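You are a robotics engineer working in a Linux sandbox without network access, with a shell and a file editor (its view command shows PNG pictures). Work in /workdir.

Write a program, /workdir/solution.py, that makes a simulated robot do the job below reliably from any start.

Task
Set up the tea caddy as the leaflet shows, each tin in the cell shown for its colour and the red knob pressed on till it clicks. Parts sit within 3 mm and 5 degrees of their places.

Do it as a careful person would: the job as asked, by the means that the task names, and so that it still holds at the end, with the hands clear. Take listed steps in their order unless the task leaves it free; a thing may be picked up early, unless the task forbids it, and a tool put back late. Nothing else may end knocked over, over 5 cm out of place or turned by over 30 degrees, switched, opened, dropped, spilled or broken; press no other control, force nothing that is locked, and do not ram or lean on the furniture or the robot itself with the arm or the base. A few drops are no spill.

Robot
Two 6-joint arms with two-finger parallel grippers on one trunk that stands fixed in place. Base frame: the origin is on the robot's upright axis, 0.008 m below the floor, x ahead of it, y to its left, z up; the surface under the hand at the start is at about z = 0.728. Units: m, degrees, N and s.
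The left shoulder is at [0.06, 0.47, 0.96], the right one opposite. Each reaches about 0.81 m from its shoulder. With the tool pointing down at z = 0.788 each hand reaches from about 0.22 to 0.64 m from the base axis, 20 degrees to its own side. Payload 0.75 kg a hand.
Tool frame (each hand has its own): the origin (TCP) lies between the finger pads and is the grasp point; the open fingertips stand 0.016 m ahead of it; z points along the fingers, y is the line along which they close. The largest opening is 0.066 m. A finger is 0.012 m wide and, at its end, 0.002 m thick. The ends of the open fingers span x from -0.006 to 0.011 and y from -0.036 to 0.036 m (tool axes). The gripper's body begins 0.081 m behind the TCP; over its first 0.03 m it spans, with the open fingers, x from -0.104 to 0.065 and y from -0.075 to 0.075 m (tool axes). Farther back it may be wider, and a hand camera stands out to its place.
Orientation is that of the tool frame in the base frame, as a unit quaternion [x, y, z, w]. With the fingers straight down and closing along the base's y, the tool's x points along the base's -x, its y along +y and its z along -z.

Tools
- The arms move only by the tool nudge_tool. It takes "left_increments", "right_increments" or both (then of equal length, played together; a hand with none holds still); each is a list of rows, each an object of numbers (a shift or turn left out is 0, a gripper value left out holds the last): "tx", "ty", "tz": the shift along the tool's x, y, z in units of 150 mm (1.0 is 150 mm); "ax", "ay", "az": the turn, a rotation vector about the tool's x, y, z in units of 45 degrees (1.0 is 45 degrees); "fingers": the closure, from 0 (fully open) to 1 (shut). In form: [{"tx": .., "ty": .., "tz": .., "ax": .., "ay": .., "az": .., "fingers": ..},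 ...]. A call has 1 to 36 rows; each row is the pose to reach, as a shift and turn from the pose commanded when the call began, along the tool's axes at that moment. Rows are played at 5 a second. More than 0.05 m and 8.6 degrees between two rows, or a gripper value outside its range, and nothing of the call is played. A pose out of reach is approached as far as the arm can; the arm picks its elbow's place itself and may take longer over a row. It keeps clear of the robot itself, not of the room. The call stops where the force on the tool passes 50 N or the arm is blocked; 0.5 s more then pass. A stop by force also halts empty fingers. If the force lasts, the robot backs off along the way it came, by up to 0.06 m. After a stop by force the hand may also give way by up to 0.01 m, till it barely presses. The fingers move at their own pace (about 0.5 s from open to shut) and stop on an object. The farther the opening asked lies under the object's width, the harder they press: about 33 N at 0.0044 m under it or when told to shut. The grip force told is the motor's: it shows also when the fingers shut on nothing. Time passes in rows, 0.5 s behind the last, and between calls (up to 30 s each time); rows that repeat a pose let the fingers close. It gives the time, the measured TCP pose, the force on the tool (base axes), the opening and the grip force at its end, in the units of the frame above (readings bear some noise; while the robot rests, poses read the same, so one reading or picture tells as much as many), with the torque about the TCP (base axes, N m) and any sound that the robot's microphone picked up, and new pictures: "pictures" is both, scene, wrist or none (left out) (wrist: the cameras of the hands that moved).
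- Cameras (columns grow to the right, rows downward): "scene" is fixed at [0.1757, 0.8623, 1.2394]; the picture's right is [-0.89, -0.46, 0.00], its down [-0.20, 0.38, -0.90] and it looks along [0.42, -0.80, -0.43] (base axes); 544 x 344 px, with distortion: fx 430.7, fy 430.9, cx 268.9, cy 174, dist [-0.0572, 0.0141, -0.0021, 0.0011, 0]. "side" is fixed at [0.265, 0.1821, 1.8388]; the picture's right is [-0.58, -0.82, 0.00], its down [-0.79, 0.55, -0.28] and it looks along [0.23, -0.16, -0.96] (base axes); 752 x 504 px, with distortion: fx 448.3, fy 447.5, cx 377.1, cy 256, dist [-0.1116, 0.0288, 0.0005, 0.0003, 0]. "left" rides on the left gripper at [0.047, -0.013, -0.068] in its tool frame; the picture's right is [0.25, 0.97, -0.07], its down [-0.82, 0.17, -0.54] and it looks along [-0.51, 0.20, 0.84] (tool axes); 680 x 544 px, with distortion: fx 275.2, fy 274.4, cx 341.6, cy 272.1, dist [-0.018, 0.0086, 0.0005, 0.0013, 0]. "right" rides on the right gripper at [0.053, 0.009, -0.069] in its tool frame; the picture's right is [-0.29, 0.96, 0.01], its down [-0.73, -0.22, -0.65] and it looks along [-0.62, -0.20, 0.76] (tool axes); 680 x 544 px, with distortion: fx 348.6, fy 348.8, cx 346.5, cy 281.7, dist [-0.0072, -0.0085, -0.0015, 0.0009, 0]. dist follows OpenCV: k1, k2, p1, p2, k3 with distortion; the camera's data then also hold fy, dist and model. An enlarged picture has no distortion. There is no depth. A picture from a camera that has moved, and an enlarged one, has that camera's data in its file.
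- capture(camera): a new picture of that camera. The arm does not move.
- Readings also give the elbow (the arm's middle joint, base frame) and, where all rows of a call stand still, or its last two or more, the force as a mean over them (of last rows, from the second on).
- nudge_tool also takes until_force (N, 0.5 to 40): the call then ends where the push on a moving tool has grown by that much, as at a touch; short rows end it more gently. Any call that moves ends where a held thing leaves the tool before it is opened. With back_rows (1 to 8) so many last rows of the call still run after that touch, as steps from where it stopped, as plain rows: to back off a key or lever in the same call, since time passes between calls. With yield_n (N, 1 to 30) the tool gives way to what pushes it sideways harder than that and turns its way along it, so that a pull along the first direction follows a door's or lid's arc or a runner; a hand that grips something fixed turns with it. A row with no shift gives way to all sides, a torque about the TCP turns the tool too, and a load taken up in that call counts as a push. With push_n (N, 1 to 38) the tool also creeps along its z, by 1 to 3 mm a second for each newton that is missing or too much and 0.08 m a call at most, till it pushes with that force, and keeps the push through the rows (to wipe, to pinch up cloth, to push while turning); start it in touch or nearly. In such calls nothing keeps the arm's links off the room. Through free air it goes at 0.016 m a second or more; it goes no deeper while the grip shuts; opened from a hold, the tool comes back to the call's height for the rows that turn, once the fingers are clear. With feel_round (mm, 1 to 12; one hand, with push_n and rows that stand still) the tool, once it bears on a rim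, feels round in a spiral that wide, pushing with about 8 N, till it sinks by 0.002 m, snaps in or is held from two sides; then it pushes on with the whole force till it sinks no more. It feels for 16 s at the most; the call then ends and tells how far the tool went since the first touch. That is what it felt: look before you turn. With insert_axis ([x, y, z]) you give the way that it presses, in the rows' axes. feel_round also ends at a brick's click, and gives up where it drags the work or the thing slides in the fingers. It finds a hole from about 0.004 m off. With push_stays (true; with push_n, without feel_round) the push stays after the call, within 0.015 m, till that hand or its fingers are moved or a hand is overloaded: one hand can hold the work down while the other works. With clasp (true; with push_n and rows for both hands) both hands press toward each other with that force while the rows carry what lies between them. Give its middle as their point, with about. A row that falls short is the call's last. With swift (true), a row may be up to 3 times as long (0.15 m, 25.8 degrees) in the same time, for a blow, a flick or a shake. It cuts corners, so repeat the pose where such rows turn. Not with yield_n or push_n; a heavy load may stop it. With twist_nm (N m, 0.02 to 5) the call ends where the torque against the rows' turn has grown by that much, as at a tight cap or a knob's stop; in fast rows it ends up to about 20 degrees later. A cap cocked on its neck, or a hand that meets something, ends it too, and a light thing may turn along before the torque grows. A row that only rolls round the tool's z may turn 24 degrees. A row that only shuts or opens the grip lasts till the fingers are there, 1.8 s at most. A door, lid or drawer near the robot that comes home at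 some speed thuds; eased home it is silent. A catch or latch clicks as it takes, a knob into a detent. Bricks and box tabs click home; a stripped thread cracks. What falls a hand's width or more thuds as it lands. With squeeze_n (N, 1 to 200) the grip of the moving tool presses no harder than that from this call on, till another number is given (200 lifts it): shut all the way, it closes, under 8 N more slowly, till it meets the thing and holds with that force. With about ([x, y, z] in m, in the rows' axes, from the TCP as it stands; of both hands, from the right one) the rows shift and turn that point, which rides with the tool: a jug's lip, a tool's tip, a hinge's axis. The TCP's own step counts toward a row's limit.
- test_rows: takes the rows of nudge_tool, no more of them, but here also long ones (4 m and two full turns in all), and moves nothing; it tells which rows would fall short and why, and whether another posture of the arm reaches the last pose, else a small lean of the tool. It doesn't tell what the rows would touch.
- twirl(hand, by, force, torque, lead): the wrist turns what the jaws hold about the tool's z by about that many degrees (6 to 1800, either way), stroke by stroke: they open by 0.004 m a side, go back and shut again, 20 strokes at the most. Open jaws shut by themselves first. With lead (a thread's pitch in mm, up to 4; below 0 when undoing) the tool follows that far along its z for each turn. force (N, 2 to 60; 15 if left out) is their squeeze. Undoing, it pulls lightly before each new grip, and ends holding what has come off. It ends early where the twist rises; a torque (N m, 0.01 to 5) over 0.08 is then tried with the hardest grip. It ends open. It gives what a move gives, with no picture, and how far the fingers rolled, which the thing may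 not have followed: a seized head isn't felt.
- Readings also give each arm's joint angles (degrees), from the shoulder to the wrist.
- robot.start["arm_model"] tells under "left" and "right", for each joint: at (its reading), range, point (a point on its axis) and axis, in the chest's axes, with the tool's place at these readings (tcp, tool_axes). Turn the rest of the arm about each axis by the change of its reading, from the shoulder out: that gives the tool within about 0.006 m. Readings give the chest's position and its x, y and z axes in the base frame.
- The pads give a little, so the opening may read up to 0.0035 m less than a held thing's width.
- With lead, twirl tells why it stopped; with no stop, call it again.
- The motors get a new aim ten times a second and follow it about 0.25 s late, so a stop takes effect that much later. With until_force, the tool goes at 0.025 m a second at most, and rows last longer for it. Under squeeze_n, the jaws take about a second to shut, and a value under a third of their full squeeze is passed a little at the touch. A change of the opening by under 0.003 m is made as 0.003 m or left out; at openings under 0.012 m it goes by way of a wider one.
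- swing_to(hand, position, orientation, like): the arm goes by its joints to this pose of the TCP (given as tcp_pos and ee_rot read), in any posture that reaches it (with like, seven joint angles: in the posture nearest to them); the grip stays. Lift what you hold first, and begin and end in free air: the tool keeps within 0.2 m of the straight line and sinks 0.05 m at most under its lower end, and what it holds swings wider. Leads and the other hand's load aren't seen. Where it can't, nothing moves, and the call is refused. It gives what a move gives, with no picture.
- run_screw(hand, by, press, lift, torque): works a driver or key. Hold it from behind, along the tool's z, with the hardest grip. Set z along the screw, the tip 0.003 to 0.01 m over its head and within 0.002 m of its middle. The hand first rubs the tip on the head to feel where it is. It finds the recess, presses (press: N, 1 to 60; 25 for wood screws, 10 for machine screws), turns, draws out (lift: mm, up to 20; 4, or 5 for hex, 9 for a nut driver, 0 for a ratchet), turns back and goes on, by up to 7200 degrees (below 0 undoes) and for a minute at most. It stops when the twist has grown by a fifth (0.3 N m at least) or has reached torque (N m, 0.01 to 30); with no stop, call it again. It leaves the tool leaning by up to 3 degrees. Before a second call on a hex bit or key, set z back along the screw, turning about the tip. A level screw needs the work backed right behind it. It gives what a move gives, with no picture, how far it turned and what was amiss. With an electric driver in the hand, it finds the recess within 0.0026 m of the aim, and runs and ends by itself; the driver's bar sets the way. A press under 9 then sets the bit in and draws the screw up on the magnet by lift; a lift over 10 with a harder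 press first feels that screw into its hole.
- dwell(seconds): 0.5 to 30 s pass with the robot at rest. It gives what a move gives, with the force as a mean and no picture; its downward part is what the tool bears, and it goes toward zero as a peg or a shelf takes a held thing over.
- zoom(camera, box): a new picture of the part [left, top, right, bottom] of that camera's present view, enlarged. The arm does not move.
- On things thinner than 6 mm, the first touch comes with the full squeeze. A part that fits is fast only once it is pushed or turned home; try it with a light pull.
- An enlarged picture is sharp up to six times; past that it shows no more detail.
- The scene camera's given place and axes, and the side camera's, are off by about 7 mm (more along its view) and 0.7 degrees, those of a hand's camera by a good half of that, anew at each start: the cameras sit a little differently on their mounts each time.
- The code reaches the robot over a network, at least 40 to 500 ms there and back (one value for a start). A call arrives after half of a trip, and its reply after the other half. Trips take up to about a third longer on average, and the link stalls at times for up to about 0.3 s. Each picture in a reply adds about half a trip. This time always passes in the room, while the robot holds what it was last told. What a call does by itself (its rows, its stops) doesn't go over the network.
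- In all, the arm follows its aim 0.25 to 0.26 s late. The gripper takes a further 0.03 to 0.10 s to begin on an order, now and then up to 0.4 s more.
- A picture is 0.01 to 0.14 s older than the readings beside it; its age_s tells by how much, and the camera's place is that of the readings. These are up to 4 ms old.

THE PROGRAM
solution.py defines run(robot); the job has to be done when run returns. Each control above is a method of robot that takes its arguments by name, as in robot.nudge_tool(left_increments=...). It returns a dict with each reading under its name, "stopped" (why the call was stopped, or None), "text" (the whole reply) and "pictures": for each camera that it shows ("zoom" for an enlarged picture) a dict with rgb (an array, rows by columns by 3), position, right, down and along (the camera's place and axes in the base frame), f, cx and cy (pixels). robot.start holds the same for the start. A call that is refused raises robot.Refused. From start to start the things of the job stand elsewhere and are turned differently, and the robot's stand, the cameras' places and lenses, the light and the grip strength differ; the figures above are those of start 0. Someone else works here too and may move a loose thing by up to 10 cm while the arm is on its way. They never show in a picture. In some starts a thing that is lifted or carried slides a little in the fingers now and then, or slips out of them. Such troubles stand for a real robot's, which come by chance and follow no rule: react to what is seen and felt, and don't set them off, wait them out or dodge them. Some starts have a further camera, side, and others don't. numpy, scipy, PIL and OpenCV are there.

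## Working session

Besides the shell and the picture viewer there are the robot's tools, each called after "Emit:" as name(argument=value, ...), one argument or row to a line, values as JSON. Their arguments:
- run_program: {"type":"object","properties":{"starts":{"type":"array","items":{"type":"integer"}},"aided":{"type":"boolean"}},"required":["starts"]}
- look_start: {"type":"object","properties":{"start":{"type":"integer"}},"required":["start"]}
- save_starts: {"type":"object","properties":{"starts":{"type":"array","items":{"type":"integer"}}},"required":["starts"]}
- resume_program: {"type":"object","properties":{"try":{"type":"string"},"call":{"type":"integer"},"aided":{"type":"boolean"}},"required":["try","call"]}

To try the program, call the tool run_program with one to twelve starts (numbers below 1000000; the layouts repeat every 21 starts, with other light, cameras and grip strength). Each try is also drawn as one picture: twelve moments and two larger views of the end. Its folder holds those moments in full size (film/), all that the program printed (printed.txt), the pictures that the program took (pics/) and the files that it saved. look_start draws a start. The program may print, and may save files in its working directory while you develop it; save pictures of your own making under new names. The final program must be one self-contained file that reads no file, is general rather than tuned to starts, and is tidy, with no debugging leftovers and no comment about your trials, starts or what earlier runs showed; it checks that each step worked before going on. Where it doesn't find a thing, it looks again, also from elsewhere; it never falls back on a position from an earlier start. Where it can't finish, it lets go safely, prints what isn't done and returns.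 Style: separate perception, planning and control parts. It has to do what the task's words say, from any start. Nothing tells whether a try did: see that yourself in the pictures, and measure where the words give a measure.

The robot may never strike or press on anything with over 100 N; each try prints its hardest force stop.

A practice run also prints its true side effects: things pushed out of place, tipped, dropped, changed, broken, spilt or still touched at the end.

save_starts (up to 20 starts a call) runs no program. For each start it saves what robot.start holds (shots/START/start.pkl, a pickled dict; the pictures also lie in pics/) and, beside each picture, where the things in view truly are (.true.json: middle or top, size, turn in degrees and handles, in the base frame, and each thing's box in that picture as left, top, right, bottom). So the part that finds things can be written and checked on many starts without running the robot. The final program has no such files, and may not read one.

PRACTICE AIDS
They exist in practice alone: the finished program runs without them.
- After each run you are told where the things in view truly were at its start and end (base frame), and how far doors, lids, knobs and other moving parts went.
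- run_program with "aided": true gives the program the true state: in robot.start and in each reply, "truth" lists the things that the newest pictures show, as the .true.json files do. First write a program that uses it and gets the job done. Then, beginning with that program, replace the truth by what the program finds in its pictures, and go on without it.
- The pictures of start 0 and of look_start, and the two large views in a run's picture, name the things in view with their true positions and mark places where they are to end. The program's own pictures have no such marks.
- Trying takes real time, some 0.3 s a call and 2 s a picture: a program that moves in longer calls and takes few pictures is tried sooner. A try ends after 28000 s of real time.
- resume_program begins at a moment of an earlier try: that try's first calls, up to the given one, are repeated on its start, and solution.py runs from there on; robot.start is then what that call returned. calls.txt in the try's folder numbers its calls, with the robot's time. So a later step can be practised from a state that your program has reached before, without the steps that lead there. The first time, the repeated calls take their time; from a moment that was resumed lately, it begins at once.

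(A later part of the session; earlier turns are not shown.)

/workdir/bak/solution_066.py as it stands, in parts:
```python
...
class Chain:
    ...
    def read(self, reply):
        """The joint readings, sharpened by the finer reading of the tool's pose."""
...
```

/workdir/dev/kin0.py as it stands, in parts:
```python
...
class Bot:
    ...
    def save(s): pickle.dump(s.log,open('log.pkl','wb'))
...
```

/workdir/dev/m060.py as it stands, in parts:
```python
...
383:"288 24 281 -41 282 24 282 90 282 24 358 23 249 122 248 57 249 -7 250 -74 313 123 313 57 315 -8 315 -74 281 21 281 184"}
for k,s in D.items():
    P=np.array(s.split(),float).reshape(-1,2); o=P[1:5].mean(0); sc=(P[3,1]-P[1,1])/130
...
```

Emit:
run_program(
  starts=[423,424,425,426,427,428,429,430,431,432,433,442],
)

```text
start 423: the program ran to its end; ended at 1225 s after 832 calls; force stops 0; side effects: none; picture: runs/066_start423/film.png
truly, at the start (base frame, m): tea caddy middle [0.598, 0.059, 0.79], turned -105.0 degrees; short divider middle [0.495, 0.379, 0.745], turned -82.0 degrees; short divider middle [0.533, 0.378, 0.745], turned -82.0 degrees; short divider middle [0.568, 0.4, 0.745], turned -82.0 degrees; long divider middle [0.607, 0.388, 0.745], turned -82.0 degrees; tea menu card middle [0.644, 0.393, 0.778], turned -82.0 degrees; assam tea tin middle [0.612, -0.118, 0.757], turned -117.0 degrees; green tea tin middle [0.391, -0.284, 0.757], turned -118.0 degrees; chamomile tea tin middle [0.484, -0.338, 0.757], turned -111.0 degrees; mint tea tin middle [0.523, -0.252, 0.757], turned -150.0 degrees; rooibos tea tin middle [0.471, -0.094, 0.757], turned -99.0 degrees; berry tea tin middle [0.613, -0.269, 0.757], turned -126.0 degrees; jasmine tea tin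 middle [0.637, -0.378, 0.757], turned -136.0 degrees; chai tea tin middle [0.344, -0.161, 0.757], turned -119.0 degrees; caddy handle middle [0.463, 0.111, 0.739], turned -7.0 degrees; handle knob middle [0.434, -0.161, 0.727], turned -106.0 degrees
truly, at the end (base frame, m): tea caddy middle [0.299, 0.021, 0.79], turned -90.0 degrees; short divider middle [0.294, -0.04, 0.745], turned 0.0 degrees; short divider middle [0.294, 0.021, 0.745], turned 0.0 degrees; short divider middle [0.294, 0.082, 0.745], turned 180.0 degrees; long divider middle [0.294, 0.02, 0.745], turned -90.0 degrees; tea menu card middle [0.364, 0.021, 0.799], turned -90.0 degrees; assam tea tin middle [0.264, 0.113, 0.764], turned 177.0 degrees; green tea tin middle [0.263, 0.051, 0.764], turned -103.0 degrees; chamomile tea tin middle [0.263, -0.009, 0.764], turned -79.0 degrees; mint tea tin middle [0.264, -0.071, 0.764], turned 135.0 degrees; rooibos tea tin middle [0.324, 0.111, 0.764], turned -115.0 degrees; berry tea tin middle [0.324, 0.053, 0.764], turned -112.0 degrees; jasmine tea tin middle [0.323, -0.01, 0.764], turned -119.0 degrees; chai tea tin middle [0.324, -0.07, 0.764], turned 106.0 degrees; caddy handle middle [0.293, 0.018, 0.842], turned 0.0 degrees; handle knob middle [0.293, 0.17, 0.842], turned 0.0 degrees
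Trouble: the red tin isn't where it was expected.
Trouble: stopped in row 6 (right hand): the held thing left the tool; the commanded pose is now the measured one.
The caddy is set up, and the knob has clicked.

start 424: the program ran to its end; ended at 1326 s after 951 calls; force stops 0; side effects: none; picture: runs/066_start424/film.png
truly, at the start (base frame, m): tea caddy middle [0.621, 0.12, 0.812], turned -84.0 degrees; short divider middle [0.427, 0.394, 0.761], turned -72.0 degrees; short divider middle [0.467, 0.406, 0.761], turned -72.0 degrees; short divider middle [0.507, 0.419, 0.761], turned -72.0 degrees; long divider middle [0.547, 0.432, 0.761], turned -72.0 degrees; tea menu card middle [0.587, 0.445, 0.799], turned -72.0 degrees; assam tea tin middle [0.576, -0.214, 0.774], turned -131.0 degrees; green tea tin middle [0.718, -0.123, 0.774], turned -73.0 degrees; chamomile tea tin middle [0.652, -0.341, 0.774], turned -43.0 degrees; mint tea tin middle [0.612, -0.104, 0.774], turned -100.0 degrees; rooibos tea tin middle [0.672, -0.252, 0.774], turned -87.0 degrees; berry tea tin middle [0.494, -0.326, 0.774], turned -74.0 degrees; jasmine tea tin middle [0.423, -0.168, 0.774], turned -101.0 degrees; chai tea tin middle [0.751, -0.238, 0.774], turned -110.0 degrees; caddy handle middle [0.478, 0.102, 0.755], turned -1.0 degrees; handle knob middle [0.366, 0.022, 0.741], turned -112.0 degrees
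truly, at the end (base frame, m): tea caddy middle [0.303, 0.019, 0.812], turned -90.0 degrees; short divider middle [0.297, -0.05, 0.761], turned 180.0 degrees; short divider middle [0.298, 0.018, 0.761], turned 0.0 degrees; short divider middle [0.298, 0.087, 0.761], turned 179.0 degrees; long divider middle [0.298, 0.018, 0.761], turned 90.0 degrees; tea menu card middle [0.376, 0.018, 0.822], turned -90.0 degrees; assam tea tin middle [0.264, 0.12, 0.783], turned -102.0 degrees; green tea tin middle [0.264, 0.053, 0.783], turned -119.0 degrees; chamomile tea tin middle [0.263, -0.015, 0.783], turned 3.0 degrees; mint tea tin middle [0.261, -0.083, 0.783], turned 150.0 degrees; rooibos tea tin middle [0.332, 0.121, 0.783], turned -57.0 degrees; berry tea tin middle [0.332, 0.052, 0.783], turned -59.0 degrees; jasmine tea tin middle [0.331, -0.015, 0.783], turned -115.0 degrees; chai tea tin middle [0.33, -0.084, 0.783], turned 40.0 degrees; caddy handle middle [0.296, 0.015, 0.87], turned -1.0 degrees; handle knob middle [0.298, 0.185, 0.87], turned -1.0 degrees
The caddy is set up, and the knob has clicked.

start 425: the program ran to its end; ended at 1343 s after 860 calls; force stops 0; side effects: none; picture: runs/066_start425/film.png
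truly, at the start (base frame, m): tea caddy middle [0.595, 0.037, 0.805], turned -85.0 degrees; short divider middle [0.477, 0.41, 0.756], turned -97.0 degrees; short divider middle [0.516, 0.405, 0.756], turned -97.0 degrees; short divider middle [0.556, 0.395, 0.756], turned -96.0 degrees; long divider middle [0.596, 0.392, 0.756], turned -98.0 degrees; tea menu card middle [0.636, 0.39, 0.792], turned -97.0 degrees; assam tea tin middle [0.576, -0.336, 0.768], turned -106.0 degrees; green tea tin middle [0.69, -0.16, 0.768], turned -83.0 degrees; chamomile tea tin middle [0.703, -0.347, 0.768], turned -98.0 degrees; mint tea tin middle [0.605, -0.151, 0.768], turned -124.0 degrees; rooibos tea tin middle [0.52, -0.19, 0.768], turned -90.0 degrees; berry tea tin middle [0.47, -0.251, 0.768], turned -32.0 degrees; jasmine tea tin middle [0.385, -0.266, 0.768], turned -161.0 degrees; chai tea tin middle [0.542, -0.263, 0.768], turned -109.0 degrees; caddy handle middle [0.432, 0.097, 0.75], turned -2.0 degrees; handle knob middle [0.397, -0.116, 0.736], turned -109.0 degrees
truly, at the end (base frame, m): tea caddy middle [0.287, 0.024, 0.805], turned -90.0 degrees; short divider middle [0.281, -0.041, 0.756], turned -180.0 degrees; short divider middle [0.281, 0.024, 0.756], turned 0.0 degrees; short divider middle [0.28, 0.089, 0.756], turned 0.0 degrees; long divider middle [0.28, 0.024, 0.756], turned 90.0 degrees; tea menu card middle [0.357, 0.024, 0.814], turned -90.0 degrees; assam tea tin middle [0.249, 0.121, 0.777], turned -55.0 degrees; green tea tin middle [0.247, 0.055, 0.777], turned -38.0 degrees; chamomile tea tin middle [0.249, -0.009, 0.777], turned -158.0 degrees; mint tea tin middle [0.249, -0.073, 0.777], turned 147.0 degrees; rooibos tea tin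 middle [0.313, 0.122, 0.777], turned -59.0 degrees; berry tea tin middle [0.314, 0.056, 0.777], turned -32.0 degrees; jasmine tea tin middle [0.314, -0.009, 0.777], turned -160.0 degrees; chai tea tin middle [0.315, -0.075, 0.777], turned 153.0 degrees; caddy handle middle [0.28, 0.021, 0.86], turned -179.0 degrees; handle knob middle [0.279, 0.184, 0.86], turned 1.0 degrees
Trouble: the black tin isn't where it was expected.
The caddy is set up, and the knob has clicked.

start 426: the program ran to its end; ended at 1263 s after 795 calls; force stops 0; side effects: none; picture: runs/066_start426/film.png
truly, at the start (base frame, m): tea caddy middle [0.565, -0.02, 0.805], turned -99.0 degrees; short divider middle [0.404, 0.379, 0.759], turned -117.0 degrees; short divider middle [0.439, 0.362, 0.759], turned -117.0 degrees; short divider middle [0.473, 0.344, 0.759], turned -117.0 degrees; long divider middle [0.508, 0.327, 0.759], turned -117.0 degrees; tea menu card middle [0.542, 0.31, 0.793], turned -117.0 degrees; assam tea tin middle [0.347, -0.175, 0.771], turned -133.0 degrees; green tea tin middle [0.63, -0.3, 0.771], turned -49.0 degrees; chamomile tea tin middle [0.712, -0.195, 0.771], turned -31.0 degrees; mint tea tin middle [0.525, -0.331, 0.771], turned -112.0 degrees; rooibos tea tin middle [0.649, -0.236, 0.771], turned -80.0 degrees; berry tea tin middle [0.613, -0.376, 0.771], turned -86.0 degrees; jasmine tea tin middle [0.454, -0.314, 0.771], turned -98.0 degrees; chai tea tin middle [0.724, -0.335, 0.771], turned -79.0 degrees; caddy handle middle [0.432, 0.038, 0.753], turned -7.0 degrees; handle knob middle [0.398, -0.194, 0.74], turned -94.0 degrees
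truly, at the end (base frame, m): tea caddy middle [0.289, 0.021, 0.805], turned -90.0 degrees; short divider middle [0.284, -0.042, 0.759], turned 0.0 degrees; short divider middle [0.284, 0.021, 0.759], turned -180.0 degrees; short divider middle [0.283, 0.084, 0.759], turned -180.0 degrees; long divider middle [0.284, 0.02, 0.759], turned -90.0 degrees; tea menu card middle [0.356, 0.023, 0.814], turned -90.0 degrees; assam tea tin middle [0.252, 0.115, 0.778], turned 61.0 degrees; green tea tin middle [0.251, 0.051, 0.778], turned -19.0 degrees; chamomile tea tin middle [0.253, -0.01, 0.778], turned 119.0 degrees; mint tea tin middle [0.254, -0.072, 0.778], turned -173.0 degrees; rooibos tea tin middle [0.315, 0.116, 0.778], turned -96.0 degrees; berry tea tin middle [0.314, 0.053, 0.778], turned -71.0 degrees; jasmine tea tin middle [0.316, -0.01, 0.778], turned -84.0 degrees; chai tea tin middle [0.315, -0.072, 0.778], turned -139.0 degrees; caddy handle middle [0.283, 0.018, 0.859], turned -180.0 degrees; handle knob middle [0.282, 0.175, 0.859], turned 0.0 degrees
The caddy is set up, and the knob has clicked.

start 427: the program ran to its end; ended at 1584 s after 957 calls; force stops 0; side effects: none; picture: runs/066_start427/film.png
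truly, at the start (base frame, m): tea caddy middle [0.582, 0.062, 0.786], turned -76.0 degrees; short divider middle [0.405, 0.376, 0.741], turned -101.0 degrees; short divider middle [0.441, 0.369, 0.741], turned -101.0 degrees; short divider middle [0.477, 0.358, 0.741], turned -102.0 degrees; long divider middle [0.514, 0.354, 0.741], turned -101.0 degrees; tea menu card middle [0.55, 0.347, 0.774], turned -101.0 degrees; assam tea tin middle [0.546, -0.196, 0.752], turned -123.0 degrees; green tea tin middle [0.58, -0.391, 0.752], turned -59.0 degrees; chamomile tea tin middle [0.682, -0.277, 0.752], turned -85.0 degrees; mint tea tin middle [0.638, -0.408, 0.752], turned -60.0 degrees; rooibos tea tin middle [0.585, -0.303, 0.752], turned -97.0 degrees; berry tea tin middle [0.365, -0.263, 0.752], turned -41.0 degrees; jasmine tea tin middle [0.633, -0.198, 0.752], turned -125.0 degrees; chai tea tin middle [0.493, -0.287, 0.752], turned -93.0 degrees; caddy handle middle [0.405, 0.023, 0.735], turned 176.0 degrees; handle knob middle [0.428, -0.155, 0.723], turned -73.0 degrees
truly, at the end (base frame, m): tea caddy middle [0.278, 0.02, 0.786], turned -90.0 degrees; short divider middle [0.273, -0.04, 0.741], turned 0.0 degrees; short divider middle [0.273, 0.02, 0.741], turned 0.0 degrees; short divider middle [0.272, 0.08, 0.741], turned -180.0 degrees; long divider middle [0.273, 0.02, 0.741], turned -90.0 degrees; tea menu card middle [0.345, 0.022, 0.794], turned -90.0 degrees; assam tea tin middle [0.241, 0.112, 0.76], turned -33.0 degrees; green tea tin middle [0.243, 0.05, 0.76], turned -29.0 degrees; chamomile tea tin middle [0.243, -0.01, 0.76], turned 50.0 degrees; mint tea tin middle [0.243, -0.069, 0.76], turned -104.0 degrees; rooibos tea tin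 middle [0.303, 0.111, 0.76], turned -55.0 degrees; berry tea tin middle [0.302, 0.051, 0.76], turned -1.0 degrees; jasmine tea tin middle [0.304, -0.01, 0.76], turned -138.0 degrees; chai tea tin middle [0.304, -0.07, 0.76], turned 147.0 degrees; caddy handle middle [0.273, 0.017, 0.837], turned -180.0 degrees; handle knob middle [0.272, 0.168, 0.837], turned -180.0 degrees
Trouble: the white tin isn't where it was expected.
Trouble: stopped in row 9 (left hand): the held thing left the tool; the commanded pose is now the measured one.
Trouble: the knob lies another way round.
The caddy is set up, and the knob has clicked.

start 428: the program ran to its end; ended at 1380 s after 977 calls; force stops 0; side effects: none; picture: runs/066_start428/film.png
truly, at the start (base frame, m): tea caddy middle [0.622, 0.097, 0.792], turned -103.0 degrees; short divider middle [0.49, 0.427, 0.742], turned -106.0 degrees; short divider middle [0.53, 0.42, 0.742], turned -106.0 degrees; short divider middle [0.57, 0.409, 0.742], turned -106.0 degrees; long divider middle [0.609, 0.397, 0.742], turned -106.0 degrees; tea menu card middle [0.648, 0.386, 0.779], turned -106.0 degrees; assam tea tin middle [0.635, -0.176, 0.755], turned -114.0 degrees; green tea tin middle [0.561, -0.371, 0.755], turned -126.0 degrees; chamomile tea tin middle [0.431, -0.365, 0.755], turned -81.0 degrees; mint tea tin middle [0.434, -0.249, 0.755], turned -101.0 degrees; rooibos tea tin middle [0.725, -0.151, 0.755], turned -72.0 degrees; berry tea tin middle [0.737, -0.247, 0.755], turned -76.0 degrees; jasmine tea tin middle [0.549, -0.249, 0.755], turned -123.0 degrees; chai tea tin middle [0.624, -0.247, 0.755], turned -89.0 degrees; caddy handle middle [0.468, 0.136, 0.736], turned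 177.0 degrees; handle knob middle [0.57, -0.154, 0.722], turned -85.0 degrees
truly, at the end (base frame, m): tea caddy middle [0.304, 0.021, 0.792], turned -90.0 degrees; short divider middle [0.298, -0.046, 0.742], turned 0.0 degrees; short divider middle [0.298, 0.021, 0.742], turned 180.0 degrees; short divider middle [0.298, 0.087, 0.742], turned 0.0 degrees; long divider middle [0.298, 0.02, 0.742], turned -90.0 degrees; tea menu card middle [0.375, 0.021, 0.801], turned -91.0 degrees; assam tea tin middle [0.266, 0.12, 0.763], turned -86.0 degrees; green tea tin middle [0.264, 0.054, 0.763], turned -97.0 degrees; chamomile tea tin middle [0.265, -0.013, 0.763], turned -54.0 degrees; mint tea tin middle [0.264, -0.078, 0.763], turned -176.0 degrees; rooibos tea tin middle [0.332, 0.121, 0.763], turned -102.0 degrees; berry tea tin middle [0.331, 0.054, 0.763], turned -15.0 degrees; jasmine tea tin middle [0.333, -0.013, 0.763], turned -122.0 degrees; chai tea tin middle [0.33, -0.079, 0.763], turned 150.0 degrees; caddy handle middle [0.298, 0.017, 0.849], turned 180.0 degrees; handle knob middle [0.298, 0.184, 0.849], turned 0.0 degrees
Trouble: stopped in row 8 (left hand): the held thing left the tool; the commanded pose is now the measured one.
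Trouble: stopped in row 12 (right hand): the held thing left the tool; the commanded pose is now the measured one.
Trouble: the knob isn't where it was expected.
The caddy is set up, and the knob has clicked.

start 429: the program ran to its end; ended at 1244 s after 845 calls; force stops 0; side effects: none; picture: runs/066_start429/film.png
truly, at the start (base frame, m): tea caddy middle [0.579, -0.058, 0.797], turned -88.0 degrees; short divider middle [0.513, 0.28, 0.746], turned -74.0 degrees; short divider middle [0.554, 0.291, 0.746], turned -74.0 degrees; short divider middle [0.594, 0.303, 0.746], turned -74.0 degrees; long divider middle [0.634, 0.315, 0.746], turned -74.0 degrees; tea menu card middle [0.675, 0.326, 0.783], turned -74.0 degrees; assam tea tin middle [0.403, -0.461, 0.759], turned -131.0 degrees; green tea tin middle [0.663, -0.379, 0.759], turned -148.0 degrees; chamomile tea tin middle [0.36, -0.304, 0.759], turned -60.0 degrees; mint tea tin middle [0.569, -0.262, 0.759], turned -103.0 degrees; rooibos tea tin middle [0.444, -0.201, 0.759], turned -94.0 degrees; berry tea tin middle [0.487, -0.465, 0.759], turned -81.0 degrees; jasmine tea tin middle [0.72, -0.225, 0.759], turned -110.0 degrees; chai tea tin middle [0.52, -0.361, 0.759], turned -109.0 degrees; caddy handle middle [0.418, 0.016, 0.739], turned -169.0 degrees; handle knob middle [0.434, -0.285, 0.725], turned -94.0 degrees
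truly, at the end (base frame, m): tea caddy middle [0.278, 0.002, 0.797], turned -91.0 degrees; short divider middle [0.271, -0.067, 0.746], turned 179.0 degrees; short divider middle [0.272, 0.002, 0.746], turned -1.0 degrees; short divider middle [0.273, 0.07, 0.746], turned 180.0 degrees; long divider middle [0.272, 0.002, 0.746], turned -90.0 degrees; tea menu card middle [0.351, 0.001, 0.806], turned -91.0 degrees; assam tea tin middle [0.239, 0.104, 0.767], turned 80.0 degrees; green tea tin middle [0.237, 0.037, 0.767], turned -28.0 degrees; chamomile tea tin middle [0.237, -0.032, 0.767], turned -45.0 degrees; mint tea tin middle [0.237, -0.1, 0.767], turned -164.0 degrees; rooibos tea tin middle [0.306, 0.104, 0.767], turned 56.0 degrees; berry tea tin middle [0.307, 0.036, 0.767], turned -51.0 degrees; jasmine tea tin middle [0.305, -0.032, 0.767], turned -110.0 degrees; chai tea tin middle [0.303, -0.102, 0.767], turned 145.0 degrees; caddy handle middle [0.271, -0.002, 0.855], turned 179.0 degrees; handle knob middle [0.273, 0.169, 0.855], turned 179.0 degrees
The caddy is set up, and the knob has clicked.

start 430: the program ran to its end; ended at 1317 s after 848 calls; force stops 0; side effects: none; picture: runs/066_start430/film.png
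truly, at the start (base frame, m): tea caddy middle [0.558, 0.011, 0.8], turned -119.0 degrees; short divider middle [0.395, 0.334, 0.752], turned -83.0 degrees; short divider middle [0.434, 0.339, 0.752], turned -83.0 degrees; short divider middle [0.472, 0.344, 0.752], turned -83.0 degrees; long divider middle [0.511, 0.349, 0.752], turned -83.0 degrees; tea menu card middle [0.55, 0.354, 0.787], turned -83.0 degrees; assam tea tin middle [0.67, -0.401, 0.765], turned -102.0 degrees; green tea tin middle [0.499, -0.416, 0.765], turned -111.0 degrees; chamomile tea tin middle [0.515, -0.206, 0.765], turned -66.0 degrees; mint tea tin middle [0.392, -0.436, 0.765], turned -91.0 degrees; rooibos tea tin middle [0.341, -0.201, 0.765], turned -129.0 degrees; berry tea tin middle [0.509, -0.309, 0.765], turned -57.0 degrees; jasmine tea tin middle [0.656, -0.235, 0.765], turned -112.0 degrees; chai tea tin middle [0.601, -0.322, 0.765], turned -68.0 degrees; caddy handle middle [0.412, 0.067, 0.746], turned 164.0 degrees; handle knob middle [0.423, -0.188, 0.733], turned -114.0 degrees
truly, at the end (base frame, m): tea caddy middle [0.275, 0.02, 0.8], turned -90.0 degrees; short divider middle [0.269, -0.043, 0.752], turned 180.0 degrees; short divider middle [0.269, 0.02, 0.752], turned 0.0 degrees; short divider middle [0.27, 0.084, 0.752], turned 0.0 degrees; long divider middle [0.27, 0.02, 0.752], turned -90.0 degrees; tea menu card middle [0.343, 0.019, 0.808], turned -91.0 degrees; assam tea tin middle [0.239, 0.115, 0.772], turned -41.0 degrees; green tea tin middle [0.239, 0.052, 0.772], turned -66.0 degrees; chamomile tea tin middle [0.238, -0.012, 0.772], turned -51.0 degrees; mint tea tin middle [0.236, -0.075, 0.772], turned -136.0 degrees; rooibos tea tin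 middle [0.302, 0.116, 0.772], turned -175.0 degrees; berry tea tin middle [0.301, 0.052, 0.772], turned 139.0 degrees; jasmine tea tin middle [0.301, -0.011, 0.772], turned -82.0 degrees; chai tea tin middle [0.3, -0.074, 0.772], turned -114.0 degrees; caddy handle middle [0.269, 0.017, 0.854], turned 180.0 degrees; handle knob middle [0.27, 0.175, 0.854], turned 180.0 degrees
Trouble: the purple tin isn't where it was expected.
The caddy is set up, and the knob has clicked.

start 431: the program ran to its end; ended at 1253 s after 892 calls; force stops 0; side effects: none; picture: runs/066_start431/film.png
truly, at the start (base frame, m): tea caddy middle [0.617, 0.07, 0.802], turned -84.0 degrees; short divider middle [0.451, 0.394, 0.751], turned -63.0 degrees; short divider middle [0.488, 0.413, 0.751], turned -63.0 degrees; short divider middle [0.526, 0.433, 0.751], turned -63.0 degrees; long divider middle [0.564, 0.452, 0.751], turned -63.0 degrees; tea menu card middle [0.601, 0.472, 0.788], turned -63.0 degrees; assam tea tin middle [0.447, -0.298, 0.764], turned -131.0 degrees; green tea tin middle [0.653, -0.339, 0.764], turned -111.0 degrees; chamomile tea tin middle [0.753, -0.227, 0.764], turned -58.0 degrees; mint tea tin middle [0.379, -0.19, 0.764], turned -98.0 degrees; rooibos tea tin middle [0.585, -0.221, 0.764], turned -52.0 degrees; berry tea tin middle [0.693, -0.133, 0.764], turned -88.0 degrees; jasmine tea tin middle [0.662, -0.246, 0.764], turned -100.0 degrees; chai tea tin middle [0.544, -0.128, 0.764], turned -79.0 degrees; caddy handle middle [0.43, 0.054, 0.744], turned -159.0 degrees; handle knob middle [0.464, -0.196, 0.73], turned -116.0 degrees
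truly, at the end (base frame, m): tea caddy middle [0.28, 0.018, 0.802], turned -91.0 degrees; short divider middle [0.273, -0.052, 0.751], turned 179.0 degrees; short divider middle [0.274, 0.018, 0.751], turned -1.0 degrees; short divider middle [0.275, 0.086, 0.751], turned -1.0 degrees; long divider middle [0.274, 0.018, 0.751], turned 89.0 degrees; tea menu card middle [0.355, 0.017, 0.812], turned -91.0 degrees; assam tea tin middle [0.242, 0.122, 0.772], turned -72.0 degrees; green tea tin middle [0.241, 0.053, 0.772], turned -94.0 degrees; chamomile tea tin middle [0.24, -0.016, 0.772], turned -14.0 degrees; mint tea tin middle [0.238, -0.085, 0.772], turned 172.0 degrees; rooibos tea tin middle [0.31, 0.119, 0.772], turned -35.0 degrees; berry tea tin middle [0.309, 0.052, 0.772], turned -87.0 degrees; jasmine tea tin middle [0.308, -0.018, 0.772], turned -70.0 degrees; chai tea tin middle [0.307, -0.084, 0.772], turned 161.0 degrees; caddy handle middle [0.273, 0.014, 0.861], turned 179.0 degrees; handle knob middle [0.277, 0.186, 0.861], turned -1.0 degrees
Trouble: the red tin isn't where it was expected.
The caddy is set up, and the knob has clicked.

start 432: the program ran to its end; ended at 1038 s after 743 calls; force stops 0; side effects: none; picture: runs/066_start432/film.png
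truly, at the start (base frame, m): tea caddy middle [0.597, -0.041, 0.808], turned -93.0 degrees; short divider middle [0.448, 0.277, 0.756], turned -79.0 degrees; short divider middle [0.49, 0.285, 0.756], turned -79.0 degrees; short divider middle [0.532, 0.293, 0.756], turned -79.0 degrees; long divider middle [0.574, 0.3, 0.756], turned -79.0 degrees; tea menu card middle [0.616, 0.308, 0.794], turned -79.0 degrees; assam tea tin middle [0.501, -0.354, 0.77], turned -121.0 degrees; green tea tin middle [0.492, -0.47, 0.77], turned -83.0 degrees; chamomile tea tin middle [0.487, -0.268, 0.77], turned -84.0 degrees; mint tea tin middle [0.698, -0.383, 0.77], turned -106.0 degrees; rooibos tea tin middle [0.299, -0.291, 0.77], turned -77.0 degrees; berry tea tin middle [0.627, -0.272, 0.77], turned -113.0 degrees; jasmine tea tin middle [0.408, -0.341, 0.77], turned -135.0 degrees; chai tea tin middle [0.738, -0.315, 0.77], turned -96.0 degrees; caddy handle middle [0.418, 0.001, 0.75], turned 171.0 degrees; handle knob middle [0.428, -0.228, 0.736], turned -87.0 degrees
truly, at the end (base frame, m): tea caddy middle [0.284, 0.018, 0.808], turned -91.0 degrees; short divider middle [0.277, -0.052, 0.756], turned 179.0 degrees; short divider middle [0.278, 0.018, 0.756], turned -1.0 degrees; short divider middle [0.279, 0.088, 0.756], turned -1.0 degrees; long divider middle [0.277, 0.018, 0.756], turned -91.0 degrees; tea menu card middle [0.359, 0.016, 0.818], turned -91.0 degrees; assam tea tin middle [0.246, 0.124, 0.778], turned 89.0 degrees; green tea tin middle [0.244, 0.052, 0.778], turned -39.0 degrees; chamomile tea tin middle [0.243, -0.015, 0.778], turned -70.0 degrees; mint tea tin middle [0.243, -0.085, 0.778], turned -121.0 degrees; rooibos tea tin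 middle [0.314, 0.121, 0.778], turned 118.0 degrees; berry tea tin middle [0.313, 0.053, 0.778], turned -97.0 degrees; jasmine tea tin middle [0.311, -0.017, 0.778], turned 60.0 degrees; chai tea tin middle [0.31, -0.087, 0.778], turned 40.0 degrees; caddy handle middle [0.277, 0.015, 0.868], turned 179.0 degrees; handle knob middle [0.28, 0.189, 0.868], turned -1.0 degrees
The caddy is set up, and the knob has clicked.

start 433: the program ran to its end; ended at 1316 s after 939 calls; force stops 0; side effects: none; picture: runs/066_start433/film.png
truly, at the start (base frame, m): tea caddy middle [0.585, -0.05, 0.79], turned -116.0 degrees; short divider middle [0.475, 0.318, 0.741], turned -104.0 degrees; short divider middle [0.514, 0.308, 0.741], turned -104.0 degrees; short divider middle [0.553, 0.299, 0.741], turned -104.0 degrees; long divider middle [0.592, 0.289, 0.741], turned -104.0 degrees; tea menu card middle [0.631, 0.279, 0.776], turned -104.0 degrees; assam tea tin middle [0.52, -0.409, 0.753], turned -142.0 degrees; green tea tin middle [0.703, -0.281, 0.753], turned -81.0 degrees; chamomile tea tin middle [0.344, -0.242, 0.753], turned -92.0 degrees; mint tea tin middle [0.636, -0.251, 0.753], turned -83.0 degrees; rooibos tea tin middle [0.537, -0.326, 0.753], turned -81.0 degrees; berry tea tin middle [0.396, -0.426, 0.753], turned -92.0 degrees; jasmine tea tin middle [0.596, -0.451, 0.753], turned -107.0 degrees; chai tea tin middle [0.698, -0.354, 0.753], turned -107.0 degrees; caddy handle middle [0.452, 0.005, 0.735], turned 165.0 degrees; handle knob middle [0.543, -0.263, 0.721], turned -74.0 degrees
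truly, at the end (base frame, m): tea caddy middle [0.295, 0.02, 0.79], turned -90.0 degrees; short divider middle [0.289, -0.045, 0.741], turned 180.0 degrees; short divider middle [0.289, 0.02, 0.741], turned 0.0 degrees; short divider middle [0.289, 0.086, 0.741], turned 0.0 degrees; long divider middle [0.289, 0.02, 0.741], turned -90.0 degrees; tea menu card middle [0.365, 0.02, 0.799], turned -90.0 degrees; assam tea tin middle [0.258, 0.119, 0.761], turned -96.0 degrees; green tea tin middle [0.257, 0.053, 0.761], turned -5.0 degrees; chamomile tea tin middle [0.257, -0.013, 0.761], turned -93.0 degrees; mint tea tin middle [0.256, -0.078, 0.761], turned -157.0 degrees; rooibos tea tin middle [0.322, 0.118, 0.761], turned -21.0 degrees; berry tea tin middle [0.322, 0.054, 0.761], turned 102.0 degrees; jasmine tea tin middle [0.323, -0.012, 0.761], turned -75.0 degrees; chai tea tin middle [0.322, -0.078, 0.761], turned 118.0 degrees; caddy handle middle [0.288, 0.017, 0.845], turned 180.0 degrees; handle knob middle [0.288, 0.181, 0.845], turned 0.0 degrees
The caddy is set up, and the knob has clicked.

start 442: the program ran to its end; ended at 808 s after 510 calls; force stops 0; side effects: none; picture: runs/066_start442/film.png
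truly, at the start (base frame, m): tea caddy middle [0.593, 0.037, 0.805], turned -91.0 degrees; short divider middle [0.523, 0.42, 0.754], turned -117.0 degrees; short divider middle [0.561, 0.4, 0.754], turned -117.0 degrees; short divider middle [0.599, 0.381, 0.754], turned -117.0 degrees; long divider middle [0.637, 0.362, 0.754], turned -117.0 degrees; tea menu card middle [0.674, 0.342, 0.791], turned -117.0 degrees; assam tea tin middle [0.357, -0.154, 0.767], turned -141.0 degrees; green tea tin middle [0.743, -0.331, 0.767], turned -86.0 degrees; chamomile tea tin middle [0.618, -0.352, 0.767], turned -73.0 degrees; mint tea tin middle [0.415, -0.393, 0.767], turned -149.0 degrees; rooibos tea tin middle [0.672, -0.25, 0.767], turned -117.0 degrees; berry tea tin middle [0.578, -0.204, 0.767], turned -79.0 degrees; jasmine tea tin middle [0.587, -0.277, 0.767], turned -167.0 degrees; chai tea tin middle [0.717, -0.165, 0.767], turned -96.0 degrees; caddy handle middle [0.435, 0.049, 0.747], turned 11.0 degrees; handle knob middle [0.492, -0.157, 0.733], turned -127.0 degrees
truly, at the end (base frame, m): tea caddy middle [0.289, 0.019, 0.805], turned -90.0 degrees; short divider middle [0.282, -0.051, 0.754], turned 0.0 degrees; short divider middle [0.282, 0.018, 0.754], turned -180.0 degrees; short divider middle [0.282, 0.088, 0.754], turned 0.0 degrees; long divider middle [0.282, 0.019, 0.754], turned 90.0 degrees; tea menu card middle [0.363, 0.019, 0.815], turned -90.0 degrees; assam tea tin middle [0.396, -0.222, 0.767], turned -156.0 degrees; green tea tin middle [0.743, -0.331, 0.767], turned -86.0 degrees; chamomile tea tin middle [0.618, -0.352, 0.767], turned -73.0 degrees; mint tea tin middle [0.415, -0.393, 0.767], turned -149.0 degrees; rooibos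 tea tin middle [0.316, 0.122, 0.775], turned -86.0 degrees; berry tea tin middle [0.317, 0.053, 0.775], turned -109.0 degrees; jasmine tea tin middle [0.318, -0.017, 0.775], turned -151.0 degrees; chai tea tin middle [0.695, -0.1, 0.747], turned -165.0 degrees; caddy handle middle [0.435, 0.049, 0.747], turned 11.0 degrees; handle knob middle [0.492, -0.157, 0.733], turned -127.0 degrees
Trouble: stopped in row 8 (right hand): the held thing left the tool; the commanded pose is now the measured one.
Trouble: the hands can't get at the black tin.
Trouble: the hands can't get at the black tin.
Trouble: the hands can't get at the black tin.
Trouble: the hands can't get at the black tin.
Trouble: the hands can't get at the black tin.
Trouble: the hands can't get at the black tin.
Trouble: the hands can't get at the black tin.
Trouble: the hands can't get at the black tin.
Trouble: the hands can't get at the black tin.
Stopped because the hands can't get at the black tin. Not done: stand the black tin in its cell, stand the red tin in its cell, stand the green tin in its cell, stand the yellow tin in its cell, stand the teal tin in its cell, centre the tins, thread the rod, press on the knob, check the tins, take the hands away.
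```

```bash
cd /workdir; python3 - <<'E'
s=open('dev/m060.py').read()
a=s.index('D={'); b=s.index('for k,s in D')
D='''D={423:"299 21 294 -40 294 21 294 82 294 20 364 21 264 113 263 51 263 -9 264 -71 324 111 324 53 323 -10 324 -70 293 18 293 170",
424:"303 19 297 -50 298 18 298 87 298 18 376 18 264 120 264 53 263 -15 261 -83 332 121 332 52 331 -15 330 -84 296 15 298 185",
425:"287 24 281 -41 281 24 280 89 280 24 357 24 249 121 247 55 249 -9 249 -73 313 122 314 56 314 -9 315 -75 280 21 279 184",
426:"289 21 284 -42 284 21 283 84 284 20 356 23 252 115 251 51 253 -10 254 -72 315 116 314 53 316 -10 315 -72 283 18 282 175",
427:"278 20 273 -40 273 20 272 80 273 20 345 22 241 112 243 50 243 -10 243 -69 303 111 302 51 304 -10 304 -70 273 17 272 168",
428:"304 21 298 -46 298 21 298 87 298 20 375 21 266 120 264 54 265 -13 264 -78 332 121 331 54 333 -13 330 -79 298 17 298 184",
429:"278 2 271 -67 272 2 273 70 272 2 351 1 239 104 237 37 237 -32 237 -100 306 104 307 36 305 -32 303 -102 271 -2 273 169",
430:"275 20 269 -43 269 20 270 84 270 20 343 19 239 115 239 52 238 -12 236 -75 302 116 301 52 301 -11 300 -74 269 17 270 175",
431:"280 18 273 -52 274 18 275 86 274 18 355 17 242 122 241 53 240 -16 238 -85 310 119 309 52 308 -18 307 -84 273 14 277 186",
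432:"284 18 277 -52 278 18 279 88 277 18 359 16 246 124 244 52 243 -15 243 -85 314 121 313 53 311 -17 310 -87 277 15 280 189",
433:"295 20 289 -45 289 20 289 86 289 20 365 20 258 119 257 53 257 -13 256 -78 322 118 322 54 323 -12 322 -78 288 17 288 181"}
'''
open('dev/m066.py','w').write(s[:a]+D+s[b:])
from PIL import Image, ImageDraw
M=Image.new('RGB',(400*4,250*3))
for i,s in enumerate([*range(423,434),442]):
    im=Image.open(f'runs/066_start{s}/film.png').convert('RGB').crop((960,400,1280,600)).resize((400,250),Image.LANCZOS)
    ImageDraw.Draw(im).text((370,4),str(s),fill=(255,0,0)); M.paste(im,(i%4*400,i//4*250))
M.save('v/end066.png')
E
python3 dev/m066.py; ls runs/066_start442/pics | grep -v json | tail -60 | tr '\n' ' '
```

```text
423 scale 0.938 tins max 1.7 card [-1.3  0.1] handle y -2.7 knob -0.5
424 scale 1.054 tins max 2.3 card [-1.8  0.2] handle y -3.3 knob -1.2
425 scale 1.000 tins max 2.2 card [ 0.5 -0.5] handle y -3.0 knob 0.5
426 scale 0.969 tins max 2.2 card [-1.4  1.7] handle y -2.7 knob -0.5
427 scale 0.923 tins max 2.5 card [2.1 1.7] handle y -3.0 knob 1.0
428 scale 1.023 tins max 1.8 card [-0.8  0.6] handle y -3.5 knob 0.8
429 scale 1.054 tins max 2.2 card [-1.1  0.1] handle y -3.8 knob -0.2
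430 scale 0.977 tins max 1.4 card [-0.7 -0.8] handle y -3.3 knob -0.7
431 scale 1.062 tins max 2.7 card [0.3 1. ] handle y -3.5 knob -0.4
432 scale 1.077 tins max 2.4 card [-0.6 -0.7] handle y -3.0 knob -1.0
433 scale 1.008 tins max 2.0 card [-0.6 -0.4] handle y -3.2 knob 0.2
379_right.png 380_left.png 381_zoom.png 385_right.png 386_left.png 387_zoom.png 396_right.png 397_left.png 398_zoom.png 402_right.png 405_right.png 410_right.png 411_left.png 412_zoom.png 417_right.png 418_left.png 419_zoom.png 426_right.png 427_left.png 428_zoom.png 431_right.png 434_right.png 441_right.png 442_left.png 443_zoom.png 447_right.png 448_left.png 449_zoom.png 458_right.png 459_left.png 460_zoom.png 464_right.png 468_right.png 479_right.png 481_right.png 483_right.png 487_right.png 489_right.png 491_right.png 496_right.png 498_right.png 500_right.png 506_right.png 508_right.png 510_right.png 515_right.png 517_right.png 519_right.png 525_right.png 527_right.png 529_right.png 534_right.png 536_right.png 538_right.png 544_right.png 546_right.png 548_right.png 553_right.png 555_right.png 557_right.png 
```

```bash
cd /workdir && grep -n "def plan_access" -A62 src/h_planning.py; grep -n "def park" -A26 src/*.py; grep -n "def hand_for" -A12 src/*.py; grep -n "^def \|^class " src/h_planning.py
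```

```text
489:def plan_access(planner, arm, part, users, avoid=()):
490-    """A move, by this hand or else the other, that parks the part or one of the loose things that are in the way."""
491-    def direct(hand):
492-        return parking_moves(planner, hand, part, {hand, *users}, avoid)
493-
494-    def clearing(hand):
495-        toward = unit((hand.chain.shoulder - part.p) * (1, 1, 0))
496-        lane = [part.copy_at(shift(part.p + far * toward)) for far in (0, 0.06, 0.12, 0.18)]
497-        if not hand.held and planner.choose(hand, part, grips_on(part), [source_of(part, small)]):
498-            for other in sorted(small, key=lambda b: norm(b.p - lane[1].p) + 0.1 * planner.whim())[:3]:
499-                yield from parking_moves(planner, hand, other, [hand], [*avoid, *lane])
500-
501-    small = [b for b in planner.world.small if b is not part]
502-    hands = [arm, *(other for other in planner.arms if other is not arm and not (other.held or arm.held))]
503-    move = next(itertools.chain(*map(direct, hands), *map(clearing, hands)), None)
504-    if move is None:
505-        raise Trouble(f"the hands can't get at the {part.name}")
506-    return move
507-
508-
509-def sliding_grips(body):
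510-    """Grips on a flat divider's edges, the rod, a rail of the rack, or a wall or post of the caddy."""
511-    if body.shape in (SHORT, LONG):
512-        return edge_grips(body, np.inf)
513-    if body.shape is ROD:
514-        holds = [((0, 0, z), Z) for z in range(40, 310, 22)]
515-    elif body.shape is RACK:
516-        holds = [((x, y, 16), Y) for x in (-35, 35) for y in (-60, -20, 20, 60)]
517-    else:
518-        holds = [((x, y, RIM - 14), X) for x in (-97, -32, 32, 97)
519-                 for y in (5 - WIDTH, WIDTH - 5) if y < 0 or abs(x) > 70]
520-        holds += [((end * (LENGTH + POST / 2), 0, 108), Y) for end in (-1, 1)]
521-    holds = [(body.at(*point), np.arctan2(*(body.T[:3, :3] @ along)[1::-1]) / DEG) for point, along in holds]
522-    return [((lean / 35) ** 2 + norm((point - body.middle)[:2]) / 0.04,
523-             inverse(body.T) @ pinch(point, azimuth + half, lean))
524-            for point, azimuth in holds for half in (0, 180) for lean in range(-64, 65, 8)]
525-
526-
527-def plan_slide(planner, arms, body, goal):
528-    """The best move by which one of the hands can slide the body to the goal, if there is one."""
529-    grips = sliding_grips(body)
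530-    width = np.clip(thickness_of(body, grips[0][1]) + 14 * MM, 30 * MM, OPENING)
531-    stations = [Station([body.T], 45 * MM * Z, width), Station([goal], 45 * MM * Z, width, planner.world.group(body))]
532-    moves = [Move(arm, body, stations, plan) for arm in arms
533-             for plan in [planner.choose(arm, body, grips, stations)] if plan]
534-    return min(moves, key=lambda move: move.cost, default=None)
535-
536-
537-def plan_rack_near(planner, arm, plate, target):
538-    """The shortest slide of the rack after which the hand can take this plate, if there is one."""
539-    rack, stand = planner.world.rack, planner.world.rack.T
540-    for far in np.arange(0.02, 0.15, 0.01):
541-        goal = shift(far * unit((arm.chain.shoulder - plate.p) * (1, 1, 0))) @ stand
542-        rack.put(goal)
543-        move = plan_move(planner, arm, plate, target, 8)
544-        easy = move and arm.chain.strain(shift(move.source.way_out) @ move.poses[0] @ move.grip) < 0.8
545-        rack.put(stand)
546-        slide = easy and plan_slide(planner, [arm], rack, goal)
547-        if slide:
548-            return slide
549-    return None
550-
551-
src/h_planning.py:463:def parking_moves(planner, arm, part, arms, avoid=(), count=6):
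src/h_planning.py-464-    """Moves that stand the part on a free spot; failing that, a fallen part is laid there, its top toward the arm."""
src/h_planning.py-465-    width = min(thickness_of(part) + 20 * MM, OPENING)
src/h_planning.py-466-    laid = shift(thickness_of(part) / 2 * Z) @ LYING @ shift(-part.shape.centre * part.scale)
src/h_planning.py-467-    for turns in [()] if part.upright else [(), (-30, 0, 30), (-90, -60, 60, 90), (-150, -120, 120, 150, 180)]:
src/h_planning.py-468-        for spot in itertools.islice(free_spots(planner, part, arms, avoid), count):
src/h_planning.py-469-            toward = np.arctan2(*(arm.chain.shoulder - spot[:3, 3])[1::-1])
src/h_planning.py-470-            poses = [T for yaw in turns for T in spun(spot @ pose(turn(Z * (toward + yaw * DEG))) @ laid)]
src/h_planning.py-471-            move = plan_move(planner, arm, part, Station(poses or spun(spot), 45 * MM * Z, width),
src/h_planning.py-472-                             9 if part.upright else 12)
src/h_planning.py-473-            if move:
src/h_planning.py-474-                yield move
src/h_planning.py-475-
src/h_planning.py-476-
src/h_planning.py-477-def plan_handover(planner, giver, taker, part, target):
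src/h_planning.py-478-    """The giver's move to the spot from which the taker can best bring the part to the target."""
src/h_planning.py-479-    def cost(move):
src/h_planning.py-480-        stand = part.T, part.parent
src/h_planning.py-481-        part.put(move.poses[-1])
src/h_planning.py-482-        onward = plan_move(planner, taker, part, target, 10)
src/h_planning.py-483-        part.put(*stand)
src/h_planning.py-484-        return move.cost + 2 * onward.cost if onward else np.inf
src/h_planning.py-485-
src/h_planning.py-486-    return min(parking_moves(planner, giver, part, planner.arms, count=14), key=cost, default=None)
src/h_planning.py-487-
src/h_planning.py-488-
src/h_planning.py-489-def plan_access(planner, arm, part, users, avoid=()):
--
src/j_skills.py:250:    def park(self, move):
src/j_skills.py-251-        """Put a tin or the knob on a free spot."""
src/j_skills.py-252-        arm, part = move.arm, move.part
src/j_skills.py-253-        self.fetch(move)
src/j_skills.py-254-        self.track_held(arm, self.eyes.views(arm), {}, [part])
src/j_skills.py-255-        goal = move.poses[-1] @ inverse(part.local)
src/j_skills.py-256-        self.rig.settle(arm, shift(14 * MM * Z) @ goal, 3 * MM)
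src/j_skills.py-257-        self.rig.feed(arm, shift(-2 * MM * Z) @ goal, -Z, force=2.0)
src/j_skills.py-258-        self.rig.relax(arm)
src/j_skills.py-259-        self.let_go(arm, move.target.width)
src/j_skills.py-260-        part.put(shift((part.p - move.poses[-1][:3, 3]) * (1, 1, 0)) @ move.poses[-1])
src/j_skills.py-261-        self.withdraw(arm)
src/j_skills.py-262-        self.eyes.track(self.eyes.views(arm), {part: resting_spread(part)})
src/j_skills.py-263-
src/j_skills.py-264-    def slide(self, move):
src/j_skills.py-265-        """Draw the rack, the caddy or the rod over the table."""
src/j_skills.py-266-        arm, body, goal = move.arm, move.part, move.poses[-1]
src/j_skills.py-267-        start, middle = body.T, body.middle
src/j_skills.py-268-        self.pick(move)
src/j_skills.py-269-        try:
src/j_skills.py-270-            self.rig.play({arm: arm.aims_for(arm.line(goal @ inverse(body.local), 3 * MM))})
src/j_skills.py-271-        finally:
src/j_skills.py-272-            self.rig.relax(arm)
src/j_skills.py-273-            self.let_go(arm, move.target.width)
src/j_skills.py-274-            body.put(pose(turn(Z * yaw_of(body.T @ inverse(start))), (*body.middle[:2], middle[2]))
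src/j_skills.py-275-                     @ shift(-middle) @ start)
src/j_skills.py-276-        self.withdraw(arm)
src/j_skills.py:141:    def hand_for(self, part):
src/j_skills.py-142-        return self.holder_of(part) or min(self.arms, key=lambda arm: norm(part.middle - arm.chain.shoulder))
src/j_skills.py-143-
src/j_skills.py-144-    def in_hand(self, arm):
src/j_skills.py-145-        return spread_about(arm.held, arm.tool.T @ shift(PINCH), IN_HAND)
src/j_skills.py-146-
src/j_skills.py-147-    def track_held(self, arm, views, others, optional=(), looseness=1.0):
src/j_skills.py-148-        """Update the held part's pose in the hand, and the poses of the other bodies."""
src/j_skills.py-149-        def track(optional):
src/j_skills.py-150-            return self.eyes.track(views, {**others, part: looseness * self.in_hand(arm)}, optional)
src/j_skills.py-151-
src/j_skills.py-152-        part, before = arm.held, arm.held.local
src/j_skills.py-153-        try:
10:class Obstacles:
35:def pinch(point, azimuth, lean):
41:def spun(T, count=24):
45:class Station:
52:class Planner:
223:def work_place(planner, caddy):
239:def plan_carry(planner, caddy, goal, room):
266:def plan_drawing(planner, body, awkwardness):
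289:def plan_drawing_near(planner, caddy):
295:def plan_drawing_away(planner, caddy, part):
300:def plan_drawing_clear(planner, arm, part):
311:def post_grips(caddy, end):
318:def grips_on(part):
339:def bottom_grips(plate):
343:def edge_grips(plate, farthest=56):
352:def grasp_pose(part, grip):
361:def thickness_of(part, grip=pose()):
368:def twins(part, T):
373:def source_of(part, ignore=()):
380:class Move:
388:def needed(move, part):
395:def plan_move(planner, arm, part, target, bound=20.0, grips=None):
405:def plan_lift(planner, plate):
417:def plan_exchange(planner, giver, taker, grips, *onward):
433:def free_spots(planner, part, arms, avoid=()):
450:def plan_laying(planner, arm, avoid=()):
463:def parking_moves(planner, arm, part, arms, avoid=(), count=6):
477:def plan_handover(planner, giver, taker, part, target):
489:def plan_access(planner, arm, part, users, avoid=()):
509:def sliding_grips(body):
527:def plan_slide(planner, arms, body, goal):
537:def plan_rack_near(planner, arm, plate, target):
552:def rod_seat(caddy, out=0.0):
557:def plan_threading(planner, caddy, rod, bound):
583:def plan_rod_home(planner, caddy, rod):
591:def pressing_room():
596:def plan_touch(planner, arm, part, z, facing):
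```

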